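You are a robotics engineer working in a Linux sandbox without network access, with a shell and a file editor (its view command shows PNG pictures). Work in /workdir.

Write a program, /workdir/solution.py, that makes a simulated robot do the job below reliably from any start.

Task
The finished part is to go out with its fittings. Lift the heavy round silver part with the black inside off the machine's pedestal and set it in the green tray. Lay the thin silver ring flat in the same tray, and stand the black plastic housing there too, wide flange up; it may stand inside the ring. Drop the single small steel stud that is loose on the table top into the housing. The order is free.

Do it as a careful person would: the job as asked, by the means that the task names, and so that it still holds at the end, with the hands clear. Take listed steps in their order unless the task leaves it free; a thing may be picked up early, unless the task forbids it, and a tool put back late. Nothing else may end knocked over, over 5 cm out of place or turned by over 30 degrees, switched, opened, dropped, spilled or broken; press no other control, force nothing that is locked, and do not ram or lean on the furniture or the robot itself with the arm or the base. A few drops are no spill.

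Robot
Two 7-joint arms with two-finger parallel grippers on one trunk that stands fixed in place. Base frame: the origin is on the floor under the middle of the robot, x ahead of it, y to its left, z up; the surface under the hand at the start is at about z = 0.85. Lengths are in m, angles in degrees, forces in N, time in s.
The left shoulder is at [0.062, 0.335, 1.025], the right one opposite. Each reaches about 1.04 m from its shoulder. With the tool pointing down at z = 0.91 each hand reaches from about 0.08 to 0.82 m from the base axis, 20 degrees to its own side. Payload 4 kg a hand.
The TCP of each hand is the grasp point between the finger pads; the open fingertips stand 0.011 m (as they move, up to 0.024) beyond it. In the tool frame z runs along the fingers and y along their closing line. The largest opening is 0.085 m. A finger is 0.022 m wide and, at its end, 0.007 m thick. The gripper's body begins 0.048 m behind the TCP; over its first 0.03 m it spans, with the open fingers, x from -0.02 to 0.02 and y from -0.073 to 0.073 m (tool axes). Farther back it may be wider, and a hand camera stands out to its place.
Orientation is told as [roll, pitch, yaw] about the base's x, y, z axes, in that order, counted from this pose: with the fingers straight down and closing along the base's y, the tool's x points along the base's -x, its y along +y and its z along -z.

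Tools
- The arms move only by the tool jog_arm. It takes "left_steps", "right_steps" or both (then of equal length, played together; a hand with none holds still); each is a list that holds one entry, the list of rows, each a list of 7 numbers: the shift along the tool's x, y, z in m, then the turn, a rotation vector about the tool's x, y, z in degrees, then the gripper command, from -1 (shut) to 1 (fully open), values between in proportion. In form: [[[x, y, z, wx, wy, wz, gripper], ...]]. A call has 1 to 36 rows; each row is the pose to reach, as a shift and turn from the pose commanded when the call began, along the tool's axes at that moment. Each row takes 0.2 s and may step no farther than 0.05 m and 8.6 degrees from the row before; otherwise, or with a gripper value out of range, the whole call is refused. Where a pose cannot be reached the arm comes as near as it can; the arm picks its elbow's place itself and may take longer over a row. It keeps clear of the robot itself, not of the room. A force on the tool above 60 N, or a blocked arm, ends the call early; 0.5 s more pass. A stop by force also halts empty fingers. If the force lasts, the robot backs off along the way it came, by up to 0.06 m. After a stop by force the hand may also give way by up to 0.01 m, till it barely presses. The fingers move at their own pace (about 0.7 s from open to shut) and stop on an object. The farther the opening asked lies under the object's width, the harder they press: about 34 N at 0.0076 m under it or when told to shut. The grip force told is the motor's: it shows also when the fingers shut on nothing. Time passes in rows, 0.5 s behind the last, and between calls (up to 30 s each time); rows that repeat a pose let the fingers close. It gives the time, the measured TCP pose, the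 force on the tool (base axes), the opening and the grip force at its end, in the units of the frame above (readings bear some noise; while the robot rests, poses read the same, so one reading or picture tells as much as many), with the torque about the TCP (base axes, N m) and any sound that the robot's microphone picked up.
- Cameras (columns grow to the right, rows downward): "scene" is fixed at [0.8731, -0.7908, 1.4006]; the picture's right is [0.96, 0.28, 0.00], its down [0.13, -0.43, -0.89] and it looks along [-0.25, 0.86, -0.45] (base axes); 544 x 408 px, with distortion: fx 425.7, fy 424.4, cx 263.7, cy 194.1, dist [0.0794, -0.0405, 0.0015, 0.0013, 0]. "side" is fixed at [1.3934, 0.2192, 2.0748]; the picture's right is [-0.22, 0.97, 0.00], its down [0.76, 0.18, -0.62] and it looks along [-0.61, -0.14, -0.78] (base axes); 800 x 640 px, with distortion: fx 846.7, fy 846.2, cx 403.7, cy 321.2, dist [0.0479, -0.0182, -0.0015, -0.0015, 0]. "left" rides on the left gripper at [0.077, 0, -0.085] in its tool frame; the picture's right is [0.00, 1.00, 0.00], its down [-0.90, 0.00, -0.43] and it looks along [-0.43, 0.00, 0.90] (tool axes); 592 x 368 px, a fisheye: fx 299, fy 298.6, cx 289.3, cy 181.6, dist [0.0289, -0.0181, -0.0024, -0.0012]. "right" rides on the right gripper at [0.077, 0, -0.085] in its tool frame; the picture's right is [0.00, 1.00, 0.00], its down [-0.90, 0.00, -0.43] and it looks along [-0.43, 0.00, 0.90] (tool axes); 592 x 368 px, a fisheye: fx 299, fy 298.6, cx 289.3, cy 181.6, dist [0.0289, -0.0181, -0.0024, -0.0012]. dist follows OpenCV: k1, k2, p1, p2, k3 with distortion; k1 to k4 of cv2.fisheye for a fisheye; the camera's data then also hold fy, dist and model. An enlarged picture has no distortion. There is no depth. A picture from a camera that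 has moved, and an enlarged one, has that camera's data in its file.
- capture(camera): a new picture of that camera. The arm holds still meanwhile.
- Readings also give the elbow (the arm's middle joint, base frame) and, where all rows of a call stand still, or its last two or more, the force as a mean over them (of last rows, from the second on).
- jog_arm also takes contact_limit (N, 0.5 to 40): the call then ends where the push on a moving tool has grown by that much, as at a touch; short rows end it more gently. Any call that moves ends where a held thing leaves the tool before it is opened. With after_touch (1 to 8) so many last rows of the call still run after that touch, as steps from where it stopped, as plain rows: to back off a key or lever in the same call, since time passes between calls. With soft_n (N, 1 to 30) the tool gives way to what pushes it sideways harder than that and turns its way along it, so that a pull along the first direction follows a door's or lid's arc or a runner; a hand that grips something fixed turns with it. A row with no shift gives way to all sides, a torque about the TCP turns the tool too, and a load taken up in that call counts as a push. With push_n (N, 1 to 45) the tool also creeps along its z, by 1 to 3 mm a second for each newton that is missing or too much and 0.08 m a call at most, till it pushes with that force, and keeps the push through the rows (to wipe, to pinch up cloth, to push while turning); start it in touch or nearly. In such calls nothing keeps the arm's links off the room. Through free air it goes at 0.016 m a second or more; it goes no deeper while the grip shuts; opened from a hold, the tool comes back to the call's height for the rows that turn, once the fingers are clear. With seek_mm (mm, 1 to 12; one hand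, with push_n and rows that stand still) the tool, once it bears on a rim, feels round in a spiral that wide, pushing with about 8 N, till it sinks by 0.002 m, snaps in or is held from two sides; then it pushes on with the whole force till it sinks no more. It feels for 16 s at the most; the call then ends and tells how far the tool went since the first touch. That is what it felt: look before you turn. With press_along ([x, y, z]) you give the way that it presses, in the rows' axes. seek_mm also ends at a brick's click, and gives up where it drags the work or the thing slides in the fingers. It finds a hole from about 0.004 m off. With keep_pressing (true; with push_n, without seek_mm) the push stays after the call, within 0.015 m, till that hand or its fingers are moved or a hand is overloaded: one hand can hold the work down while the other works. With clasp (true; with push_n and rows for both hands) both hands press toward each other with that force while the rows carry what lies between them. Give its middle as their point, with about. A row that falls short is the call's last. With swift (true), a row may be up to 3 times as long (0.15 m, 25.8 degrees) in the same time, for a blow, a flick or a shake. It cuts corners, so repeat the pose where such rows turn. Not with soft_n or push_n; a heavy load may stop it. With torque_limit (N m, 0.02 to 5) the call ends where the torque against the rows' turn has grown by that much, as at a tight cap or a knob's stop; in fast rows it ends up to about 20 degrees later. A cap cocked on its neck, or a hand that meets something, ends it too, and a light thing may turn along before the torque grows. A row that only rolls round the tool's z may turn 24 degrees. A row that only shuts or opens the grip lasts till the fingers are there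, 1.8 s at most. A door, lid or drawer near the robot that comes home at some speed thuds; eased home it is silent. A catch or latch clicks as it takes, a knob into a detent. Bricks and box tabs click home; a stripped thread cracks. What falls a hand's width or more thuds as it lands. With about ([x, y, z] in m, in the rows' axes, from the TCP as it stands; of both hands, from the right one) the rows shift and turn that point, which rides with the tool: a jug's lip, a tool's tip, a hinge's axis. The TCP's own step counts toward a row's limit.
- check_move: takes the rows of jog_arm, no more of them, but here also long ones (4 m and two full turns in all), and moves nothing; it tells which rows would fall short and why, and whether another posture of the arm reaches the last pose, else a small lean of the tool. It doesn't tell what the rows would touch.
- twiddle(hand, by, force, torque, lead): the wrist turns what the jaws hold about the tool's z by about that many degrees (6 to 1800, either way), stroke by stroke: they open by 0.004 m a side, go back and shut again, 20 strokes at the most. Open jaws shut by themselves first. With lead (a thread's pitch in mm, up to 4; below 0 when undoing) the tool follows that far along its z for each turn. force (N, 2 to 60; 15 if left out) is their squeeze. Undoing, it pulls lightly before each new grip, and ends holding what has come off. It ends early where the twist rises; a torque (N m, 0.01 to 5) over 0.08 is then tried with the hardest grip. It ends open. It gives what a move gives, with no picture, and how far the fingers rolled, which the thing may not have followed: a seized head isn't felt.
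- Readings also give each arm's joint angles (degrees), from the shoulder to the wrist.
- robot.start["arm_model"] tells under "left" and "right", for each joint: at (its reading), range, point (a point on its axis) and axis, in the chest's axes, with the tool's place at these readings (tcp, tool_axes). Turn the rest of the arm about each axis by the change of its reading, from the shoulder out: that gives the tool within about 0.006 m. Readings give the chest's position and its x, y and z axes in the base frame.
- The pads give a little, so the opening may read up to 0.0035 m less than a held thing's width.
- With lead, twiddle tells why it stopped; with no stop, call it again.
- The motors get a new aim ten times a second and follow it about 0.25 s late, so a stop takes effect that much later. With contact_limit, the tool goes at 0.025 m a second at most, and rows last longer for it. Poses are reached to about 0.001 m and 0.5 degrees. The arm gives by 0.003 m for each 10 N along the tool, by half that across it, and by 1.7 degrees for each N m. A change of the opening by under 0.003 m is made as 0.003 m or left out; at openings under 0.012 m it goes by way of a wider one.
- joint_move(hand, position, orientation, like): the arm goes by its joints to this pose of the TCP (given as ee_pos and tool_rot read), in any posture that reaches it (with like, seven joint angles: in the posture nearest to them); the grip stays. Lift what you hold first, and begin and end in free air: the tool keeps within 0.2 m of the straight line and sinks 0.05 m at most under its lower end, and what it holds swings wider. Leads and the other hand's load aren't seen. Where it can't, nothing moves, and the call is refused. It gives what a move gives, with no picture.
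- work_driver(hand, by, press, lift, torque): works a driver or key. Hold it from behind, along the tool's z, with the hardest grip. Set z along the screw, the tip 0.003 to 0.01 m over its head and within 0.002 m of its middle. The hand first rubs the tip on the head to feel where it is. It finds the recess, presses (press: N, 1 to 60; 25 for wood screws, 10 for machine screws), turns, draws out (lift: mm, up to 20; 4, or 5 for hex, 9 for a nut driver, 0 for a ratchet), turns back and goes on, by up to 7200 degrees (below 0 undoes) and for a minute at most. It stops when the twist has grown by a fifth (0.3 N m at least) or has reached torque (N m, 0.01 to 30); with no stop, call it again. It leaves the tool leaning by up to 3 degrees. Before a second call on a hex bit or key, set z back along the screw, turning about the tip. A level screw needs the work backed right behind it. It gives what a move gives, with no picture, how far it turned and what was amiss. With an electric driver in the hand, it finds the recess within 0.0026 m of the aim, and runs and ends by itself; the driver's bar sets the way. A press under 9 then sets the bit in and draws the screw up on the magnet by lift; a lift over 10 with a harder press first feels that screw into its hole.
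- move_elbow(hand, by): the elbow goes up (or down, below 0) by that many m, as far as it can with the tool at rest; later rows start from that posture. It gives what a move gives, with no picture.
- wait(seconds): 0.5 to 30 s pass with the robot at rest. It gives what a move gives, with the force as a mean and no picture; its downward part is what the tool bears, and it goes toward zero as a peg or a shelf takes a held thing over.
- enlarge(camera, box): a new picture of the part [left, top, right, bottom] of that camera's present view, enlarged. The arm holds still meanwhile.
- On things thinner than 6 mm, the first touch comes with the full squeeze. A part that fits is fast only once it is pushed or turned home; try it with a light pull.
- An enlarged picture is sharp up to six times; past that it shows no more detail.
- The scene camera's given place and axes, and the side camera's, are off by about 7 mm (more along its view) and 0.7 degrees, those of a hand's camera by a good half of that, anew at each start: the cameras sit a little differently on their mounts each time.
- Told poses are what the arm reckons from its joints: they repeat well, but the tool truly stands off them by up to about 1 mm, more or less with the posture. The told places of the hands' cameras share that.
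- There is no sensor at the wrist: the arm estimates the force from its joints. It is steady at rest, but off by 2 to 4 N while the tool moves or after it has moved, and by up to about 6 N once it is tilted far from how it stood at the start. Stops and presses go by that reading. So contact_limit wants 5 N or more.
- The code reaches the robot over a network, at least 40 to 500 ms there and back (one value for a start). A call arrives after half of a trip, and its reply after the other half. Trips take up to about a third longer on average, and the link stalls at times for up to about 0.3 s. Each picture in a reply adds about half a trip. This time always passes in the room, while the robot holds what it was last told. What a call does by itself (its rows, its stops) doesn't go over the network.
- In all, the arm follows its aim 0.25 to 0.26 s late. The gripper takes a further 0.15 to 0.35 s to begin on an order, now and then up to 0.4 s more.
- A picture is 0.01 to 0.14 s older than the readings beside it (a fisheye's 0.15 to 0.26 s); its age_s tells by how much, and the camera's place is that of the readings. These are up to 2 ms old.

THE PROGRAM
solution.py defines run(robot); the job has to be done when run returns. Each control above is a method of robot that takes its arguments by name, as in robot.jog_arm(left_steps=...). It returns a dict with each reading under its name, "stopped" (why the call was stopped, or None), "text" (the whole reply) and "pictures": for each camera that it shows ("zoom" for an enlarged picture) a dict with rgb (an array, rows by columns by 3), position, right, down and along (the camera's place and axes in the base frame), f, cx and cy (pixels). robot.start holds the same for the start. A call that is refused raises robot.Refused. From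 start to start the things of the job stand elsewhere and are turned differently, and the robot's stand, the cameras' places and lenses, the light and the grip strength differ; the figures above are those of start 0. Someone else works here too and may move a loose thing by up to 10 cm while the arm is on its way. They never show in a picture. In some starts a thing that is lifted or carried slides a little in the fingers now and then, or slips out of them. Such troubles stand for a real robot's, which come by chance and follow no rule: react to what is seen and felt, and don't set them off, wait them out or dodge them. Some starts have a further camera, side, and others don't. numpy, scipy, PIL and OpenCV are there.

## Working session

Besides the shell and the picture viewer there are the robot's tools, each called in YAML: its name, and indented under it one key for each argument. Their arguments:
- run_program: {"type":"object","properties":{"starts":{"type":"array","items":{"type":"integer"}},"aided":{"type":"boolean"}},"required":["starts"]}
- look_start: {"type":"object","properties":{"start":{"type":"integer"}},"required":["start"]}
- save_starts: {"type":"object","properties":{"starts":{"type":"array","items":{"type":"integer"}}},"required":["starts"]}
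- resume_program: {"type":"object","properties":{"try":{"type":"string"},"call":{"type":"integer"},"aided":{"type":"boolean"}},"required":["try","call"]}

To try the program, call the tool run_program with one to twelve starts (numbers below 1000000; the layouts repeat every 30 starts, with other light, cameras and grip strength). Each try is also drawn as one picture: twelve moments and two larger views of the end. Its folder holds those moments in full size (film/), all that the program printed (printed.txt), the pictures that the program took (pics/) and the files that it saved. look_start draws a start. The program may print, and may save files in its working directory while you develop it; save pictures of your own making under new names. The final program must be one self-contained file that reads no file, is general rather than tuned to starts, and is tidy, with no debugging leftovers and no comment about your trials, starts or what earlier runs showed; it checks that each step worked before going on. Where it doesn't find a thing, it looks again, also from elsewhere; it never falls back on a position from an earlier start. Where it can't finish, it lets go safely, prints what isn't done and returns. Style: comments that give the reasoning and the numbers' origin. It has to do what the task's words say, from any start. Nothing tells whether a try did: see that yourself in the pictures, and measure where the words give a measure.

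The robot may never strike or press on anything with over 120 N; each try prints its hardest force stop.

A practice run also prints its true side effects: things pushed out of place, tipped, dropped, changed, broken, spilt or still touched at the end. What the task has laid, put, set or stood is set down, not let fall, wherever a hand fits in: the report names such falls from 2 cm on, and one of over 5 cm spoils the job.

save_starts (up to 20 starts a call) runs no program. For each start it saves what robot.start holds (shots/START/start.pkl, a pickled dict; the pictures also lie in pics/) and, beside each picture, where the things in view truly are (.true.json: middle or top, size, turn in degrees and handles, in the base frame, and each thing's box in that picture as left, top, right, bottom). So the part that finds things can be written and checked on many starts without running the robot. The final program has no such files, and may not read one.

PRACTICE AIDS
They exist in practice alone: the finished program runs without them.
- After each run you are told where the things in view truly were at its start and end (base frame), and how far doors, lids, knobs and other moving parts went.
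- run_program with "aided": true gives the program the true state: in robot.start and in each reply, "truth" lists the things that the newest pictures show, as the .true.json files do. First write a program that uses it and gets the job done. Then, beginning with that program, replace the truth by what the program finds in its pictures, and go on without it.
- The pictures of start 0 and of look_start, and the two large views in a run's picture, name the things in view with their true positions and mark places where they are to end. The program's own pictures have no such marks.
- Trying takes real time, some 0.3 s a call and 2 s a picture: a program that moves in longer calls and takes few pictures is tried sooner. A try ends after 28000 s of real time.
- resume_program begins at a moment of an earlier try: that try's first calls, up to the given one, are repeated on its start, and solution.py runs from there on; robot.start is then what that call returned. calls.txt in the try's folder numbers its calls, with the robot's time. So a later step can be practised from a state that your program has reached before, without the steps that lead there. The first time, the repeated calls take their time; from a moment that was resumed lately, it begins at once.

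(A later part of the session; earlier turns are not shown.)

run_program:
  starts: [30,31,32,33,35,36,37,38]
  aided: true

```text
start 30: the program crashed; ended at 460 s after 302 calls; force stops 0; side effects: none; picture: runs/051_start30/film.png
truly, at the start (base frame, m): round part middle [0.93, -0.135, 0.992], turned -90.0 degrees; outfeed tray top [0.415, 0.0, 0.854], turned -90.0 degrees; bezel ring middle [0.635, -0.253, 0.865], turned 176.0 degrees; plastic housing middle [0.488, 0.345, 0.9], turned -15.0 degrees; spare stud middle [0.395, -0.335, 0.86], turned -17.0 degrees; outfeed tray middle [0.415, 0.0, 0.862], turned -90.0 degrees
truly, at the end (base frame, m): round part middle [0.93, -0.135, 0.992], turned -90.0 degrees; outfeed tray top [0.415, 0.0, 0.854], turned -90.0 degrees; bezel ring middle [0.417, 0.081, 0.869], turned -140.0 degrees; plastic housing middle [0.408, 0.085, 0.904], turned -13.0 degrees; spare stud middle [0.41, 0.084, 0.868], turned -17.0 degrees; outfeed tray middle [0.415, 0.0, 0.862], turned -90.0 degrees; first chain link middle [0.774, -0.065, 0.933], turned to 1.5 degrees (shut -4.0, open 46.0); second chain link middle [0.774, -0.035, 0.933], turned to -1.7 degrees (shut -4.0, open 46.0); third chain link middle [0.774, -0.009, 0.923], turned to 44.4 degrees (shut -4.0, open 46.0); fourth chain link middle [0.774, 0.001, 0.897], turned to 45.6 degrees (shut -4.0, open 46.0); eighth chain link middle [0.774, -0.095, 0.861], turned to 0.0 degrees (shut -4.0, open 46.0); seventh chain link middle [0.774, -0.065, 0.861], turned to -0.0 degrees (shut -4.0, open 46.0); ninth chain link middle [0.774, -0.125, 0.861], turned to 0.0 degrees (shut -4.0, open 46.0); sixth chain link middle [0.774, -0.035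, 0.861], turned to 44.5 degrees (shut -4.0, open 46.0); fifth chain link middle [0.774, -0.009, 0.872], turned to 45.6 degrees (shut -4.0, open 46.0); tenth chain link middle [0.774, -0.155, 0.861], turned to 0.0 degrees (shut -4.0, open 46.0)
truly, parts that move: first chain link turns from -4 (shut) to 46 (open) degrees: 1.5 at the start, 1.5 to 1.5 on the way, 1.5 at the end; second chain link turns from -4 (shut) to 46 (open) degrees: -1.7 at the start, -1.7 to -1.7 on the way, -1.7 at the end; third chain link turns from -4 (shut) to 46 (open) degrees: 44.4 at the start, 44.4 to 44.4 on the way, 44.4 at the end; eighth chain link turns from -4 (shut) to 46 (open) degrees: 0 at the start, 0 to 0 on the way, 0 at the end; ninth chain link turns from -4 (shut) to 46 (open) degrees: 0 at the start, 0 to 0 on the way, 0 at the end; fourth chain link turns from -4 (shut) to 46 (open) degrees: 45.6 at the start, 45.6 to 45.6 on the way, 45.6 at the end; seventh chain link turns from -4 (shut) to 46 (open) degrees: -0 at the start, -0 to -0 on the way, -0 at the end; tenth chain link turns from -4 (shut) to 46 (open) degrees: 0 at the start, 0 to 0 on the way, 0 at the end
iply' output from dtype('float64') to dtype('bool') with casting rule 'same_kind'

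During handling of the above exception, another exception occurred:

Traceback (most recent call last):
  File "solution.py", line 1160, in run
    def run(robot): _run(Spy(robot))
                    ~~~~^^^^^^^^^^^^
  File "solution.py", line 1186, in _run
    _whole(robot)
    ~~~~~~^^^^^^^
  File "solution.py", line 1089, in run
    attempt("making room for the part", job.make_room)
    ~~~~~~~^^^^^^^^^^^^^^^^^^^^^^^^^^^^^^^^^^^^^^^^^^^
  File "solution.py", line 1079, in attempt
    step(*arguments)
    ~~~~^^^^^^^^^^^^
  File "solution.py", line 1036, in make_room
    if RING in self.poses and self.in_tray(self.poses[RING], 0.05) and not self.ring_in_place():
                                                                           ~~~~~~~~~~~~~~~~~~^^
  File "solution.py", line 1123, in g
    LASTR[0]=None; r=f(*a,**k); tell(r,*a,**k); return r
                                ~~~~^^^^^^^^^^
  File "solution.py", line 1133, in <lambda>
    _wrap(Job,'ring_in_place',lambda r,s: note('arc',RING.name,LASTP[0],LASTS[0],r))
                                          ~~~~^^^^^^^^^^^^^^^^^^^^^^^^^^^^^^^^^^^^^
  File "solution.py", line 1106, in note
    _p(f"{NOW[0]:6.1f} {tag} {name}:",pose and f"{pose.origin} t{pose.tilt:.1f} y{pose.yaw:.1f}",*[np.round(m,4) for m in more],'| true',t and _t(t))
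                                                                                                   ~~~~~~~~^^^^^
numpy._core._exceptions._UFuncOutputCastingError: Cannot cast ufunc 'multiply' output from dtype('float64') to dtype('bool') with casting rule 'same_kind'

start 31: the program crashed; ended at 309 s after 220 calls; force stops 0; side effects: none; picture: runs/051_start31/film.png
truly, at the start (base frame, m): round part middle [0.93, -0.135, 0.992], turned -90.0 degrees; outfeed tray top [0.412, 0.0, 0.854], turned -90.0 degrees; bezel ring middle [0.642, -0.12, 0.865], turned -90.0 degrees; plastic housing middle [0.422, 0.326, 0.9], turned -167.0 degrees; spare stud middle [0.317, -0.261, 0.86], turned -112.0 degrees; outfeed tray middle [0.412, 0.0, 0.862], turned -90.0 degrees
truly, at the end (base frame, m): round part middle [0.93, -0.135, 0.992], turned -90.0 degrees; outfeed tray top [0.412, 0.0, 0.854], turned -90.0 degrees; bezel ring middle [0.411, 0.082, 0.869], turned 19.0 degrees; plastic housing middle [0.421, 0.086, 0.904], turned -168.0 degrees; spare stud middle [0.417, 0.061, 0.868], turned -141.0 degrees; outfeed tray middle [0.412, 0.0, 0.862], turned -90.0 degrees; first chain link middle [0.774, -0.065, 0.933], turned to 1.5 degrees (shut -4.0, open 46.0); second chain link middle [0.774, -0.035, 0.933], turned to -1.7 degrees (shut -4.0, open 46.0); third chain link middle [0.774, -0.009, 0.923], turned to 44.4 degrees (shut -4.0, open 46.0); fourth chain link middle [0.774, 0.001, 0.897], turned to 45.6 degrees (shut -4.0, open 46.0); eighth chain link middle [0.774, -0.095, 0.861], turned to 0.0 degrees (shut -4.0, open 46.0); seventh chain link middle [0.774, -0.065, 0.861], turned to -0.0 degrees (shut -4.0, open 46.0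); ninth chain link middle [0.774, -0.125, 0.861], turned to 0.0 degrees (shut -4.0, open 46.0); sixth chain link middle [0.774, -0.035, 0.861], turned to 44.5 degrees (shut -4.0, open 46.0); fifth chain link middle [0.774, -0.009, 0.872], turned to 45.6 degrees (shut -4.0, open 46.0); tenth chain link middle [0.774, -0.155, 0.861], turned to 0.0 degrees (shut -4.0, open 46.0)
truly, parts that move: first chain link turns from -4 (shut) to 46 (open) degrees: 1.5 at the start, 1.5 to 1.5 on the way, 1.5 at the end; second chain link turns from -4 (shut) to 46 (open) degrees: -1.7 at the start, -1.7 to -1.7 on the way, -1.7 at the end; third chain link turns from -4 (shut) to 46 (open) degrees: 44.4 at the start, 44.4 to 44.4 on the way, 44.4 at the end; eighth chain link turns from -4 (shut) to 46 (open) degrees: 0 at the start, 0 to 0 on the way, 0 at the end; ninth chain link turns from -4 (shut) to 46 (open) degrees: 0 at the start, 0 to 0 on the way, 0 at the end; seventh chain link turns from -4 (shut) to 46 (open) degrees: -0 at the start, -0 to -0 on the way, -0 at the end; fourth chain link turns from -4 (shut) to 46 (open) degrees: 45.6 at the start, 45.6 to 45.6 on the way, 45.6 at the end; tenth chain link turns from -4 (shut) to 46 (open) degrees: 0 at the start, 0 to 0 on the way, 0 at the end
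iply' output from dtype('float64') to dtype('bool') with casting rule 'same_kind'

During handling of the above exception, another exception occurred:

Traceback (most recent call last):
  File "solution.py", line 1160, in run
    def run(robot): _run(Spy(robot))
                    ~~~~^^^^^^^^^^^^
  File "solution.py", line 1186, in _run
    _whole(robot)
    ~~~~~~^^^^^^^
  File "solution.py", line 1089, in run
    attempt("making room for the part", job.make_room)
    ~~~~~~~^^^^^^^^^^^^^^^^^^^^^^^^^^^^^^^^^^^^^^^^^^^
  File "solution.py", line 1079, in attempt
    step(*arguments)
    ~~~~^^^^^^^^^^^^
  File "solution.py", line 1036, in make_room
    if RING in self.poses and self.in_tray(self.poses[RING], 0.05) and not self.ring_in_place():
                                                                           ~~~~~~~~~~~~~~~~~~^^
  File "solution.py", line 1123, in g
    LASTR[0]=None; r=f(*a,**k); tell(r,*a,**k); return r
                                ~~~~^^^^^^^^^^
  File "solution.py", line 1133, in <lambda>
    _wrap(Job,'ring_in_place',lambda r,s: note('arc',RING.name,LASTP[0],LASTS[0],r))
                                          ~~~~^^^^^^^^^^^^^^^^^^^^^^^^^^^^^^^^^^^^^
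  File "solution.py", line 1106, in note
    _p(f"{NOW[0]:6.1f} {tag} {name}:",pose and f"{pose.origin} t{pose.tilt:.1f} y{pose.yaw:.1f}",*[np.round(m,4) for m in more],'| true',t and _t(t))
                                                                                                   ~~~~~~~~^^^^^
numpy._core._exceptions._UFuncOutputCastingError: Cannot cast ufunc 'multiply' output from dtype('float64') to dtype('bool') with casting rule 'same_kind'

start 32: the program crashed; ended at 471 s after 270 calls; force stops 0; side effects: none; picture: runs/051_start32/film.png
truly, at the start (base frame, m): round part middle [0.93, -0.085, 0.992], turned -90.0 degrees; outfeed tray top [0.421, 0.05, 0.854], turned -90.0 degrees; bezel ring middle [0.645, -0.162, 0.865], turned -83.0 degrees; plastic housing middle [0.307, 0.354, 0.9], turned 88.0 degrees; spare stud middle [0.294, -0.398, 0.86], turned -142.0 degrees; outfeed tray middle [0.421, 0.05, 0.862], turned -90.0 degrees
truly, at the end (base frame, m): round part middle [0.93, -0.085, 0.992], turned -90.0 degrees; outfeed tray top [0.421, 0.05, 0.854], turned -90.0 degrees; bezel ring middle [0.42, 0.134, 0.869], turned 20.0 degrees; plastic housing middle [0.418, 0.136, 0.904], turned 22.0 degrees; spare stud middle [0.389, 0.127, 0.864], turned 7.0 degrees; outfeed tray middle [0.421, 0.05, 0.862], turned -90.0 degrees; first chain link middle [0.774, -0.015, 0.933], turned to 1.5 degrees (shut -4.0, open 46.0); second chain link middle [0.774, 0.015, 0.933], turned to -1.7 degrees (shut -4.0, open 46.0); third chain link middle [0.774, 0.041, 0.923], turned to 44.4 degrees (shut -4.0, open 46.0); fourth chain link middle [0.774, 0.051, 0.897], turned to 45.6 degrees (shut -4.0, open 46.0); eighth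 chain link middle [0.774, -0.045, 0.861], turned to 0.0 degrees (shut -4.0, open 46.0); seventh chain link middle [0.774, -0.015, 0.861], turned to -0.0 degrees (shut -4.0, open 46.0); ninth chain link middle [0.774, -0.075, 0.861], turned to 0.0 degrees (shut -4.0, open 46.0); sixth chain link middle [0.774, 0.015, 0.861], turned to 44.5 degrees (shut -4.0, open 46.0); fifth chain link middle [0.774, 0.041, 0.872], turned to 45.6 degrees (shut -4.0, open 46.0); tenth chain link middle [0.774, -0.105, 0.861], turned to 0.0 degrees (shut -4.0, open 46.0)
truly, parts that move: first chain link turns from -4 (shut) to 46 (open) degrees: 1.5 at the start, 1.5 to 1.5 on the way, 1.5 at the end; second chain link turns from -4 (shut) to 46 (open) degrees: -1.7 at the start, -1.7 to -1.7 on the way, -1.7 at the end; third chain link turns from -4 (shut) to 46 (open) degrees: 44.4 at the start, 44.4 to 44.4 on the way, 44.4 at the end; ninth chain link turns from -4 (shut) to 46 (open) degrees: 0 at the start, 0 to 0 on the way, 0 at the end; eighth chain link turns from -4 (shut) to 46 (open) degrees: 0 at the start, 0 to 0 on the way, 0 at the end; tenth chain link turns from -4 (shut) to 46 (open) degrees: 0 at the start, 0 to 0 on the way, 0 at the end; seventh chain link turns from -4 (shut) to 46 (open) degrees: -0 at the start, -0 to -0 on the way, -0 at the end; fourth chain link turns from -4 (shut) to 46 (open) degrees: 45.6 at the start, 45.6 to 45.6 on the way, 45.6 at the end
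iply' output from dtype('float64') to dtype('bool') with casting rule 'same_kind'

During handling of the above exception, another exception occurred:

Traceback (most recent call last):
  File "solution.py", line 1160, in run
    def run(robot): _run(Spy(robot))
                    ~~~~^^^^^^^^^^^^
  File "solution.py", line 1186, in _run
    _whole(robot)
    ~~~~~~^^^^^^^
  File "solution.py", line 1089, in run
    attempt("making room for the part", job.make_room)
    ~~~~~~~^^^^^^^^^^^^^^^^^^^^^^^^^^^^^^^^^^^^^^^^^^^
  File "solution.py", line 1079, in attempt
    step(*arguments)
    ~~~~^^^^^^^^^^^^
  File "solution.py", line 1036, in make_room
    if RING in self.poses and self.in_tray(self.poses[RING], 0.05) and not self.ring_in_place():
                                                                           ~~~~~~~~~~~~~~~~~~^^
  File "solution.py", line 1123, in g
    LASTR[0]=None; r=f(*a,**k); tell(r,*a,**k); return r
                                ~~~~^^^^^^^^^^
  File "solution.py", line 1133, in <lambda>
    _wrap(Job,'ring_in_place',lambda r,s: note('arc',RING.name,LASTP[0],LASTS[0],r))
                                          ~~~~^^^^^^^^^^^^^^^^^^^^^^^^^^^^^^^^^^^^^
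  File "solution.py", line 1106, in note
    _p(f"{NOW[0]:6.1f} {tag} {name}:",pose and f"{pose.origin} t{pose.tilt:.1f} y{pose.yaw:.1f}",*[np.round(m,4) for m in more],'| true',t and _t(t))
                                                                                                   ~~~~~~~~^^^^^
numpy._core._exceptions._UFuncOutputCastingError: Cannot cast ufunc 'multiply' output from dtype('float64') to dtype('bool') with casting rule 'same_kind'

start 33: the program crashed; ended at 360 s after 244 calls; force stops 0; side effects: none; picture: runs/051_start33/film.png
truly, at the start (base frame, m): round part middle [0.93, -0.184, 0.992], turned -90.0 degrees; outfeed tray top [0.419, -0.05, 0.854], turned -90.0 degrees; bezel ring middle [0.642, -0.152, 0.865], turned 92.0 degrees; plastic housing middle [0.374, 0.299, 0.9], turned -13.0 degrees; spare stud middle [0.312, -0.412, 0.86], turned 13.0 degrees; outfeed tray middle [0.419, -0.05, 0.862], turned -90.0 degrees
truly, at the end (base frame, m): round part middle [0.93, -0.184, 0.992], turned -90.0 degrees; outfeed tray top [0.419, -0.05, 0.854], turned -90.0 degrees; bezel ring middle [0.42, 0.034, 0.869], turned 110.0 degrees; plastic housing middle [0.414, 0.038, 0.904], turned -13.0 degrees; spare stud middle [0.416, 0.038, 0.868], turned 18.0 degrees; outfeed tray middle [0.419, -0.05, 0.862], turned -90.0 degrees; first chain link middle [0.774, -0.115, 0.933], turned to 1.5 degrees (shut -4.0, open 46.0); second chain link middle [0.774, -0.085, 0.933], turned to -1.7 degrees (shut -4.0, open 46.0); third chain link middle [0.774, -0.059, 0.923], turned to 44.4 degrees (shut -4.0, open 46.0); fourth chain link middle [0.774, -0.049, 0.897], turned to 45.6 degrees (shut -4.0, open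 46.0); eighth chain link middle [0.774, -0.145, 0.861], turned to 0.0 degrees (shut -4.0, open 46.0); seventh chain link middle [0.774, -0.115, 0.861], turned to -0.0 degrees (shut -4.0, open 46.0); ninth chain link middle [0.774, -0.175, 0.861], turned to 0.0 degrees (shut -4.0, open 46.0); sixth chain link middle [0.774, -0.085, 0.861], turned to 44.5 degrees (shut -4.0, open 46.0); fifth chain link middle [0.774, -0.059, 0.872], turned to 45.6 degrees (shut -4.0, open 46.0); tenth chain link middle [0.774, -0.205, 0.861], turned to 0.0 degrees (shut -4.0, open 46.0)
truly, parts that move: first chain link turns from -4 (shut) to 46 (open) degrees: 1.5 at the start, 1.5 to 1.5 on the way, 1.5 at the end; second chain link turns from -4 (shut) to 46 (open) degrees: -1.7 at the start, -1.7 to -1.7 on the way, -1.7 at the end; third chain link turns from -4 (shut) to 46 (open) degrees: 44.4 at the start, 44.4 to 44.4 on the way, 44.4 at the end; fourth chain link turns from -4 (shut) to 46 (open) degrees: 45.6 at the start, 45.6 to 45.6 on the way, 45.6 at the end; eighth chain link turns from -4 (shut) to 46 (open) degrees: 0 at the start, 0 to 0 on the way, 0 at the end; seventh chain link turns from -4 (shut) to 46 (open) degrees: -0 at the start, -0 to -0 on the way, -0 at the end; ninth chain link turns from -4 (shut) to 46 (open) degrees: 0 at the start, 0 to 0 on the way, 0 at the end; sixth chain link turns from -4 (shut) to 46 (open) degrees: 44.5 at the start, 44.5 to 44.5 on the way, 44.5 at the end
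iply' output from dtype('float64') to dtype('bool') with casting rule 'same_kind'

During handling of the above exception, another exception occurred:

Traceback (most recent call last):
  File "solution.py", line 1160, in run
    def run(robot): _run(Spy(robot))
                    ~~~~^^^^^^^^^^^^
  File "solution.py", line 1186, in _run
    _whole(robot)
    ~~~~~~^^^^^^^
  File "solution.py", line 1089, in run
    attempt("making room for the part", job.make_room)
    ~~~~~~~^^^^^^^^^^^^^^^^^^^^^^^^^^^^^^^^^^^^^^^^^^^
  File "solution.py", line 1079, in attempt
    step(*arguments)
    ~~~~^^^^^^^^^^^^
  File "solution.py", line 1036, in make_room
    if RING in self.poses and self.in_tray(self.poses[RING], 0.05) and not self.ring_in_place():
                                                                           ~~~~~~~~~~~~~~~~~~^^
  File "solution.py", line 1123, in g
    LASTR[0]=None; r=f(*a,**k); tell(r,*a,**k); return r
                                ~~~~^^^^^^^^^^
  File "solution.py", line 1133, in <lambda>
    _wrap(Job,'ring_in_place',lambda r,s: note('arc',RING.name,LASTP[0],LASTS[0],r))
                                          ~~~~^^^^^^^^^^^^^^^^^^^^^^^^^^^^^^^^^^^^^
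  File "solution.py", line 1106, in note
    _p(f"{NOW[0]:6.1f} {tag} {name}:",pose and f"{pose.origin} t{pose.tilt:.1f} y{pose.yaw:.1f}",*[np.round(m,4) for m in more],'| true',t and _t(t))
                                                                                                   ~~~~~~~~^^^^^
numpy._core._exceptions._UFuncOutputCastingError: Cannot cast ufunc 'multiply' output from dtype('float64') to dtype('bool') with casting rule 'same_kind'

start 35: the program crashed; ended at 739 s after 500 calls; force stops 0; side effects: none; picture: runs/051_start35/film.png
truly, at the start (base frame, m): round part middle [0.93, -0.135, 0.992], turned -90.0 degrees; outfeed tray top [0.399, 0.0, 0.854], turned -90.0 degrees; bezel ring middle [0.628, -0.25, 0.865], turned 175.0 degrees; plastic housing middle [0.368, 0.355, 0.9], turned -86.0 degrees; spare stud middle [0.276, -0.227, 0.86], turned -45.0 degrees; outfeed tray middle [0.399, 0.0, 0.862], turned -90.0 degrees
truly, at the end (base frame, m): round part middle [0.93, -0.135, 0.992], turned -90.0 degrees; outfeed tray top [0.399, 0.013, 0.854], turned -90.0 degrees; bezel ring middle [0.403, 0.105, 0.869], turned -139.0 degrees; plastic housing middle [0.401, 0.132, 0.904], turned -88.0 degrees; spare stud middle [0.418, -0.155, 0.864], turned -72.0 degrees; outfeed tray middle [0.399, 0.013, 0.862], turned -90.0 degrees; first chain link middle [0.774, -0.065, 0.933], turned to 1.5 degrees (shut -4.0, open 46.0); second chain link middle [0.774, -0.035, 0.933], turned to -1.7 degrees (shut -4.0, open 46.0); third chain link middle [0.774, -0.009, 0.923], turned to 44.4 degrees (shut -4.0, open 46.0); fourth chain link middle [0.774, 0.001, 0.897], turned to 45.6 degrees (shut -4.0, open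 46.0); eighth chain link middle [0.774, -0.095, 0.861], turned to 0.0 degrees (shut -4.0, open 46.0); seventh chain link middle [0.774, -0.065, 0.861], turned to -0.0 degrees (shut -4.0, open 46.0); ninth chain link middle [0.774, -0.125, 0.861], turned to 0.0 degrees (shut -4.0, open 46.0); sixth chain link middle [0.774, -0.035, 0.861], turned to 44.5 degrees (shut -4.0, open 46.0); fifth chain link middle [0.774, -0.009, 0.872], turned to 45.6 degrees (shut -4.0, open 46.0); tenth chain link middle [0.774, -0.155, 0.861], turned to 0.0 degrees (shut -4.0, open 46.0)
truly, parts that move: first chain link turns from -4 (shut) to 46 (open) degrees: 1.5 at the start, 1.5 to 1.5 on the way, 1.5 at the end; second chain link turns from -4 (shut) to 46 (open) degrees: -1.7 at the start, -1.7 to -1.7 on the way, -1.7 at the end; third chain link turns from -4 (shut) to 46 (open) degrees: 44.4 at the start, 44.4 to 44.4 on the way, 44.4 at the end; eighth chain link turns from -4 (shut) to 46 (open) degrees: 0 at the start, 0 to 0 on the way, 0 at the end; ninth chain link turns from -4 (shut) to 46 (open) degrees: 0 at the start, 0 to 0 on the way, 0 at the end; seventh chain link turns from -4 (shut) to 46 (open) degrees: -0 at the start, -0 to -0 on the way, -0 at the end; fourth chain link turns from -4 (shut) to 46 (open) degrees: 45.6 at the start, 45.6 to 45.6 on the way, 45.6 at the end; tenth chain link turns from -4 (shut) to 46 (open) degrees: 0 at the start, 0 to 0 on the way, 0 at the end
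iply' output from dtype('float64') to dtype('bool') with casting rule 'same_kind'

During handling of the above exception, another exception occurred:

Traceback (most recent call last):
  File "solution.py", line 1160, in run
    def run(robot): _run(Spy(robot))
                    ~~~~^^^^^^^^^^^^
  File "solution.py", line 1186, in _run
    _whole(robot)
    ~~~~~~^^^^^^^
  File "solution.py", line 1089, in run
    attempt("making room for the part", job.make_room)
    ~~~~~~~^^^^^^^^^^^^^^^^^^^^^^^^^^^^^^^^^^^^^^^^^^^
  File "solution.py", line 1079, in attempt
    step(*arguments)
    ~~~~^^^^^^^^^^^^
  File "solution.py", line 1036, in make_room
    if RING in self.poses and self.in_tray(self.poses[RING], 0.05) and not self.ring_in_place():
                                                                           ~~~~~~~~~~~~~~~~~~^^
  File "solution.py", line 1123, in g
    LASTR[0]=None; r=f(*a,**k); tell(r,*a,**k); return r
                                ~~~~^^^^^^^^^^
  File "solution.py", line 1133, in <lambda>
    _wrap(Job,'ring_in_place',lambda r,s: note('arc',RING.name,LASTP[0],LASTS[0],r))
                                          ~~~~^^^^^^^^^^^^^^^^^^^^^^^^^^^^^^^^^^^^^
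  File "solution.py", line 1106, in note
    _p(f"{NOW[0]:6.1f} {tag} {name}:",pose and f"{pose.origin} t{pose.tilt:.1f} y{pose.yaw:.1f}",*[np.round(m,4) for m in more],'| true',t and _t(t))
                                                                                                   ~~~~~~~~^^^^^
numpy._core._exceptions._UFuncOutputCastingError: Cannot cast ufunc 'multiply' output from dtype('float64') to dtype('bool') with casting rule 'same_kind'

start 36: the program crashed; ended at 448 s after 266 calls; force stops 0; side effects: none; picture: runs/051_start36/film.png
truly, at the start (base frame, m): round part middle [0.93, -0.085, 0.992], turned -90.0 degrees; outfeed tray top [0.408, 0.05, 0.854], turned -90.0 degrees; bezel ring middle [0.638, -0.07, 0.865], turned -90.0 degrees; plastic housing middle [0.432, 0.37, 0.9], turned 178.0 degrees; spare stud middle [0.433, -0.328, 0.86], turned 56.0 degrees; outfeed tray middle [0.408, 0.05, 0.862], turned -90.0 degrees
truly, at the end (base frame, m): round part middle [0.93, -0.085, 0.992], turned -90.0 degrees; outfeed tray top [0.408, 0.05, 0.854], turned -90.0 degrees; bezel ring middle [0.405, 0.132, 0.869], turned 19.0 degrees; plastic housing middle [0.416, 0.136, 0.904], turned 177.0 degrees; spare stud middle [0.412, 0.138, 0.868], turned -4.0 degrees; outfeed tray middle [0.408, 0.05, 0.862], turned -90.0 degrees; first chain link middle [0.774, -0.015, 0.933], turned to 1.5 degrees (shut -4.0, open 46.0); second chain link middle [0.774, 0.015, 0.933], turned to -1.7 degrees (shut -4.0, open 46.0); third chain link middle [0.774, 0.041, 0.923], turned to 44.4 degrees (shut -4.0, open 46.0); fourth chain link middle [0.774, 0.051, 0.897], turned to 45.6 degrees (shut -4.0, open 46.0); eighth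 chain link middle [0.774, -0.045, 0.861], turned to 0.0 degrees (shut -4.0, open 46.0); seventh chain link middle [0.774, -0.015, 0.861], turned to -0.0 degrees (shut -4.0, open 46.0); ninth chain link middle [0.774, -0.075, 0.861], turned to 0.0 degrees (shut -4.0, open 46.0); sixth chain link middle [0.774, 0.015, 0.861], turned to 44.5 degrees (shut -4.0, open 46.0); fifth chain link middle [0.774, 0.041, 0.872], turned to 45.6 degrees (shut -4.0, open 46.0); tenth chain link middle [0.774, -0.105, 0.861], turned to 0.0 degrees (shut -4.0, open 46.0)
truly, parts that move: first chain link turns from -4 (shut) to 46 (open) degrees: 1.5 at the start, 1.5 to 1.5 on the way, 1.5 at the end; second chain link turns from -4 (shut) to 46 (open) degrees: -1.7 at the start, -1.7 to -1.7 on the way, -1.7 at the end; third chain link turns from -4 (shut) to 46 (open) degrees: 44.4 at the start, 44.4 to 44.4 on the way, 44.4 at the end; ninth chain link turns from -4 (shut) to 46 (open) degrees: 0 at the start, 0 to 0 on the way, 0 at the end; eighth chain link turns from -4 (shut) to 46 (open) degrees: 0 at the start, 0 to 0 on the way, 0 at the end; tenth chain link turns from -4 (shut) to 46 (open) degrees: 0 at the start, 0 to 0 on the way, 0 at the end; seventh chain link turns from -4 (shut) to 46 (open) degrees: -0 at the start, -0 to -0 on the way, -0 at the end; fourth chain link turns from -4 (shut) to 46 (open) degrees: 45.6 at the start, 45.6 to 45.6 on the way, 45.6 at the end
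iply' output from dtype('float64') to dtype('bool') with casting rule 'same_kind'

During handling of the above exception, another exception occurred:

Traceback (most recent call last):
  File "solution.py", line 1160, in run
    def run(robot): _run(Spy(robot))
                    ~~~~^^^^^^^^^^^^
  File "solution.py", line 1186, in _run
    _whole(robot)
    ~~~~~~^^^^^^^
  File "solution.py", line 1089, in run
    attempt("making room for the part", job.make_room)
    ~~~~~~~^^^^^^^^^^^^^^^^^^^^^^^^^^^^^^^^^^^^^^^^^^^
  File "solution.py", line 1079, in attempt
    step(*arguments)
    ~~~~^^^^^^^^^^^^
  File "solution.py", line 1036, in make_room
    if RING in self.poses and self.in_tray(self.poses[RING], 0.05) and not self.ring_in_place():
                                                                           ~~~~~~~~~~~~~~~~~~^^
  File "solution.py", line 1123, in g
    LASTR[0]=None; r=f(*a,**k); tell(r,*a,**k); return r
                                ~~~~^^^^^^^^^^
  File "solution.py", line 1133, in <lambda>
    _wrap(Job,'ring_in_place',lambda r,s: note('arc',RING.name,LASTP[0],LASTS[0],r))
                                          ~~~~^^^^^^^^^^^^^^^^^^^^^^^^^^^^^^^^^^^^^
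  File "solution.py", line 1106, in note
    _p(f"{NOW[0]:6.1f} {tag} {name}:",pose and f"{pose.origin} t{pose.tilt:.1f} y{pose.yaw:.1f}",*[np.round(m,4) for m in more],'| true',t and _t(t))
                                                                                                   ~~~~~~~~^^^^^
numpy._core._exceptions._UFuncOutputCastingError: Cannot cast ufunc 'multiply' output from dtype('float64') to dtype('bool') with casting rule 'same_kind'

start 37: the program crashed; ended at 408 s after 273 calls; force stops 0; side effects: none; picture: runs/051_start37/film.png
truly, at the start (base frame, m): round part middle [0.93, -0.135, 0.992], turned -90.0 degrees; outfeed tray top [0.309, 0.0, 0.854], turned -90.0 degrees; bezel ring middle [0.548, -0.103, 0.865], turned 6.0 degrees; plastic housing middle [0.346, 0.309, 0.9], turned -167.0 degrees; spare stud middle [0.397, -0.49, 0.86], turned 109.0 degrees; outfeed tray middle [0.309, 0.0, 0.862], turned -90.0 degrees
truly, at the end (base frame, m): round part middle [0.93, -0.135, 0.992], turned -90.0 degrees; outfeed tray top [0.309, 0.0, 0.854], turned -90.0 degrees; bezel ring middle [0.307, 0.084, 0.869], turned 20.0 degrees; plastic housing middle [0.316, 0.089, 0.904], turned -167.0 degrees; spare stud middle [0.312, 0.089, 0.868], turned 140.0 degrees; outfeed tray middle [0.309, 0.0, 0.862], turned -90.0 degrees
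truly, parts that move: first chain link turns from -4 (shut) to 46 (open) degrees: 1.5 at the start, 1.5 to 1.5 on the way, 1.5 at the end; second chain link turns from -4 (shut) to 46 (open) degrees: -1.7 at the start, -1.7 to -1.7 on the way, -1.7 at the end; third chain link turns from -4 (shut) to 46 (open) degrees: 44.4 at the start, 44.4 to 44.4 on the way, 44.4 at the end; eleventh chain link turns from -4 (shut) to 46 (open) degrees: -0 at the start, -0 to -0 on the way, -0 at the end; tenth chain link turns from -4 (shut) to 46 (open) degrees: 0 at the start, 0 to 0 on the way, 0 at the end; twelfth chain link turns from -4 (shut) to 46 (open) degrees: -0 at the start, -0 to -0 on the way, -0 at the end; ninth chain link turns from -4 (shut) to 46 (open) degrees: 0 at the start, 0 to 0 on the way, 0 at the end; last chain link turns from -4 (shut) to 46 (open) degrees: -0 at the start, -0 to -0 on the way, -0 at the end
iply' output from dtype('float64') to dtype('bool') with casting rule 'same_kind'

During handling of the above exception, another exception occurred:

Traceback (most recent call last):
  File "solution.py", line 1160, in run
    def run(robot): _run(Spy(robot))
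                    ~~~~^^^^^^^^^^^^
  File "solution.py", line 1186, in _run
    _whole(robot)
    ~~~~~~^^^^^^^
  File "solution.py", line 1089, in run
    attempt("making room for the part", job.make_room)
    ~~~~~~~^^^^^^^^^^^^^^^^^^^^^^^^^^^^^^^^^^^^^^^^^^^
  File "solution.py", line 1079, in attempt
    step(*arguments)
    ~~~~^^^^^^^^^^^^
  File "solution.py", line 1036, in make_room
    if RING in self.poses and self.in_tray(self.poses[RING], 0.05) and not self.ring_in_place():
                                                                           ~~~~~~~~~~~~~~~~~~^^
  File "solution.py", line 1123, in g
    LASTR[0]=None; r=f(*a,**k); tell(r,*a,**k); return r
                                ~~~~^^^^^^^^^^
  File "solution.py", line 1133, in <lambda>
    _wrap(Job,'ring_in_place',lambda r,s: note('arc',RING.name,LASTP[0],LASTS[0],r))
                                          ~~~~^^^^^^^^^^^^^^^^^^^^^^^^^^^^^^^^^^^^^
  File "solution.py", line 1106, in note
    _p(f"{NOW[0]:6.1f} {tag} {name}:",pose and f"{pose.origin} t{pose.tilt:.1f} y{pose.yaw:.1f}",*[np.round(m,4) for m in more],'| true',t and _t(t))
                                                                                                   ~~~~~~~~^^^^^
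numpy._core._exceptions._UFuncOutputCastingError: Cannot cast ufunc 'multiply' output from dtype('float64') to dtype('bool') with casting rule 'same_kind'

start 38: the program crashed; ended at 363 s after 265 calls; force stops 0; side effects: none; picture: runs/051_start38/film.png
truly, at the start (base frame, m): round part middle [0.93, -0.134, 0.992], turned -90.0 degrees; outfeed tray top [0.406, 0.0, 0.854], turned -90.0 degrees; bezel ring middle [0.636, -0.12, 0.865], turned -90.0 degrees; plastic housing middle [0.38, 0.316, 0.9], turned 10.0 degrees; spare stud middle [0.316, -0.383, 0.86], turned -43.0 degrees; outfeed tray middle [0.406, 0.0, 0.862], turned -90.0 degrees
truly, at the end (base frame, m): round part middle [0.93, -0.134, 0.992], turned -90.0 degrees; outfeed tray top [0.406, 0.0, 0.854], turned -90.0 degrees; bezel ring middle [0.404, 0.084, 0.869], turned 19.0 degrees; plastic housing middle [0.399, 0.086, 0.904], turned 12.0 degrees; spare stud middle [0.378, 0.087, 0.864], turned -54.0 degrees; outfeed tray middle [0.406, 0.0, 0.862], turned -90.0 degrees; first chain link middle [0.774, -0.065, 0.933], turned to 1.5 degrees (shut -4.0, open 46.0); second chain link middle [0.774, -0.035, 0.933], turned to -1.7 degrees (shut -4.0, open 46.0); third chain link middle [0.774, -0.009, 0.923], turned to 44.4 degrees (shut -4.0, open 46.0); fourth chain link middle [0.774, 0.001, 0.897], turned to 45.6 degrees (shut -4.0, open 46.0); eighth chain link middle [0.774, -0.095, 0.861], turned to 0.0 degrees (shut -4.0, open 46.0); seventh chain link middle [0.774, -0.065, 0.861], turned to -0.0 degrees (shut -4.0, open 46.0); ninth chain link middle [0.774, -0.125, 0.861], turned to 0.0 degrees (shut -4.0, open 46.0); sixth chain link middle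 [0.774, -0.035, 0.861], turned to 44.5 degrees (shut -4.0, open 46.0); fifth chain link middle [0.774, -0.009, 0.872], turned to 45.6 degrees (shut -4.0, open 46.0); tenth chain link middle [0.774, -0.155, 0.861], turned to 0.0 degrees (shut -4.0, open 46.0)
truly, parts that move: first chain link turns from -4 (shut) to 46 (open) degrees: 1.5 at the start, 1.5 to 1.5 on the way, 1.5 at the end; second chain link turns from -4 (shut) to 46 (open) degrees: -1.7 at the start, -1.7 to -1.7 on the way, -1.7 at the end; third chain link turns from -4 (shut) to 46 (open) degrees: 44.4 at the start, 44.4 to 44.4 on the way, 44.4 at the end; eighth chain link turns from -4 (shut) to 46 (open) degrees: 0 at the start, 0 to 0 on the way, 0 at the end; ninth chain link turns from -4 (shut) to 46 (open) degrees: 0 at the start, 0 to 0 on the way, 0 at the end; seventh chain link turns from -4 (shut) to 46 (open) degrees: -0 at the start, -0 to -0 on the way, -0 at the end; fourth chain link turns from -4 (shut) to 46 (open) degrees: 45.6 at the start, 45.6 to 45.6 on the way, 45.6 at the end; tenth chain link turns from -4 (shut) to 46 (open) degrees: 0 at the start, 0 to 0 on the way, 0 at the end
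iply' output from dtype('float64') to dtype('bool') with casting rule 'same_kind'

During handling of the above exception, another exception occurred:

Traceback (most recent call last):
  File "solution.py", line 1160, in run
    def run(robot): _run(Spy(robot))
                    ~~~~^^^^^^^^^^^^
  File "solution.py", line 1186, in _run
    _whole(robot)
    ~~~~~~^^^^^^^
  File "solution.py", line 1089, in run
    attempt("making room for the part", job.make_room)
    ~~~~~~~^^^^^^^^^^^^^^^^^^^^^^^^^^^^^^^^^^^^^^^^^^^
  File "solution.py", line 1079, in attempt
    step(*arguments)
    ~~~~^^^^^^^^^^^^
  File "solution.py", line 1036, in make_room
    if RING in self.poses and self.in_tray(self.poses[RING], 0.05) and not self.ring_in_place():
                                                                           ~~~~~~~~~~~~~~~~~~^^
  File "solution.py", line 1123, in g
    LASTR[0]=None; r=f(*a,**k); tell(r,*a,**k); return r
                                ~~~~^^^^^^^^^^
  File "solution.py", line 1133, in <lambda>
    _wrap(Job,'ring_in_place',lambda r,s: note('arc',RING.name,LASTP[0],LASTS[0],r))
                                          ~~~~^^^^^^^^^^^^^^^^^^^^^^^^^^^^^^^^^^^^^
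  File "solution.py", line 1106, in note
    _p(f"{NOW[0]:6.1f} {tag} {name}:",pose and f"{pose.origin} t{pose.tilt:.1f} y{pose.yaw:.1f}",*[np.round(m,4) for m in more],'| true',t and _t(t))
                                                                                                   ~~~~~~~~^^^^^
numpy._core._exceptions._UFuncOutputCastingError: Cannot cast ufunc 'multiply' output from dtype('float64') to dtype('bool') with casting rule 'same_kind'
```

```bash
cd /workdir && cat debug.py && cat x16.py && cat mk.sh && wc -l src/*.py
```

```text
# ---- development hooks
STUD_NAME="stud"
def _p(*a):
    with open('log.txt','a') as f: print(*a,file=f)
np.set_printoptions(precision=4,suppress=True,linewidth=220)
TRUTH={}; NOW=[0.0]
NAMES={'green tray':'outfeed tray','ring':'bezel ring','housing':'plastic housing','round part':'round part','stud':'spare stud'}
def _t(t): return f"[{t['centre'][0]:.3f},{t['centre'][1]:.3f},{t['centre'][2]:.3f}] t{t.get('tilt')} y{t.get('yaw')}"
def note(tag,name,pose,*more):
    t=TRUTH.get(NAMES[name])
    _p(f"{NOW[0]:6.1f} {tag} {name}:",pose and f"{pose.origin} t{pose.tilt:.1f} y{pose.yaw:.1f}",*[np.round(m,4) for m in more],'| true',t and _t(t))
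LASTS=[0.0]
_support=support
def support(*a):
    LASTS[0]=_support(*a); return LASTS[0]
_best_fit=best_fit; LASTF=[None,0]
def best_fit(*a):
    LASTF[:]=_best_fit(*a); return tuple(LASTF)
_search=search; LASTR=[None]
def search(*a):
    r=_search(*a); LASTR[0]=r[0]; return r
_fit=fit; LASTP=[None]
def fit(*a,**k):
    LASTP[0]=_fit(*a,**k); return LASTP[0]
def _wrap(owner,name,tell):
    f=globals()[name] if owner is None else getattr(owner,name)
    def g(*a,**k):
        LASTR[0]=None; r=f(*a,**k); tell(r,*a,**k); return r
    if owner is None: globals()[name]=g
    else: setattr(owner,name,g)
_wrap(None,'best_sighting',lambda r,view,shape,*a: note('sighting',shape.name,*LASTF))
_wrap(None,'unmoved',lambda r,view,shape,pose: note('unmoved',shape.name,LASTP[0],round(_support([view],shape,LASTP[0]),2),apart(LASTP[0].origin,pose.origin)))
_wrap(Job,'calibrate',lambda r,s,arm: note('calibrated',TRAY.name,s.tray,arm.mount,LASTS[0]))
_wrap(Job,'watch_tray',lambda r,s,arm: LASTR[0] and note('watch',TRAY.name,s.tray))
_wrap(Job,'measure',lambda r,s,views,shape,guess: note('measured',shape.name,*LASTF))
_wrap(Job,'in_hand',lambda r,s,arm,shape,grip: note('in hand',shape.name,arm.hand@r.inverse(),LASTS[0],(arm.hand@r.inverse())(shape.middle)-(arm.hand@grip.inverse())(shape.middle)))
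_wrap(Job,'ring_clears_tray',lambda r,s,arm,grip: LASTR[0] and note('droop',RING.name,LASTR[0],arm.held(grip).origin[2]-LASTR[0].origin[2],arm.width))
_wrap(Job,'ring_in_place',lambda r,s: note('arc',RING.name,LASTP[0],LASTS[0],r))
_wrap(Job,'measure_stud',lambda r,s,guess: note('stud',STUD_NAME,None if r is None else upright(r),guess))
_wrap(Job,'stud_inside',lambda r,s: note('inside',STUD_NAME,None,float(r)))
class Spy:
    def __init__(s,robot): s.robot=robot; s.start=robot.start; s.Refused=robot.Refused; s.n=0; s.j={}; s.take(robot.start)
    def take(s,r):
        NOW[0]=r.get('time_s',NOW[0])
        for t in r.get('truth',[]) or []:
            if 'centre' in t and t['name'] in NAMES.values() and 'size' in t: TRUTH[t['name']]=t
    def __getattr__(s,name):
        def call(**kw):
            try: r=getattr(s.robot,name)(**kw)
            except s.robot.Refused as e: _p('REFUSED',name,e); raise
            s.n+=1; s.take(r)
            if name=='joint_move': _p(f"{NOW[0]:6.1f} #{s.n} jm",kw['hand'][0],np.round(kw['position'],2),np.round(s.j.get(kw['hand'],0)),'->',np.round(r[kw['hand']+'_joint angles']),r['stopped'] or '',np.round((np.array(r[kw['hand']+'_ee_pos'])-kw['position'])*1000,1))
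            for h in ('left','right'):
                if h+'_joint angles' in r: s.j[h]=r[h+'_joint angles']
            if name in ('jog_arm','move_elbow'):
                side=kw.get('hand') or ('left' if 'left_steps' in kw else 'right')
                shut=name=='jog_arm' and kw[side+'_steps'][0][0][6]<-0.9
                oor='out of reach' in r['text']
                if shut or r['stopped'] or oor or name=='move_elbow' or 'sound' in r['text'].lower():
                    extra=[l for l in r['text'].split('\n') if 'sound' in l.lower() or 'out of reach' in l]
                    _p(f"{NOW[0]:6.1f}   #{s.n} {side[0]} {np.array(r[side+'_ee_pos'])} {r[side+'_tool_rot']} w{r[side+'_grip_width']} g{r[side+'_grip_force']} F{r[side+'_force']}",(r['stopped'] or '')[:90],[e.replace('hand out of reach, approached as far as the arm can','OOR')[:150] for e in extra] or '', np.round(r[side+'_joint angles']).astype(int).tolist())
            return r
        return call
_run=run
def run(robot): _run(Spy(robot))

_whole=_run
def _run(robot):
    rng=np.random.default_rng(int(robot.start['left_ee_pos'][0]*1e4))
    state={'stud':int(rng.integers(4,34)),'part':rng.uniform(0.0,0.16),'job':None,'n':0}
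    play=Arm.play
    init=Job.__init__
    def newinit(s,r): init(s,r); state['job']=s
    Job.__init__=newinit
    def drop(arm,poses,n,touch,name,opening):
        play(arm,poses[:n+1],touch); _p('=== drop',name,'at',arm.hand.origin)
        arm.opening=opening; play(arm,[arm.aim]*3); arm.opening=0; play(arm,[arm.aim]*3)
        return False
    def patched(arm,poses,touch=None):
        job=state['job']
        if arm.side=='right' and arm.opening==0 and HOUSING in job.poses and len({tuple(p.origin) for p in poses})>1:
            if state['stud'] and 0.003<arm.width<0.025 and PART not in job.poses:
                if state['stud']<=len(poses):
                    n=state['stud']-1; state['stud']=None; return drop(arm,poses,n,touch,'stud',0.03)
                state['stud']-=len(poses)
            if state['part'] and arm.width>0.05:
                near=[i for i,p in enumerate(poses) if apart(p.origin,job.tray(PART_PLACE))<state['part']+0.02 and p.origin[2]<0.97]
                if near: state['part']=None; return drop(arm,poses,near[0],touch,'part',0.07)
        return play(arm,poses,touch)
    Arm.play=patched
    _whole(robot)
#!/bin/bash
cat src/core.py src/vision.py src/arm.py src/job.py "$@" > solution.py; python3 -m py_compile solution.py
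  180 src/arm.py
  147 src/core.py
  560 src/job.py
  206 src/vision.py
 1093 total
```

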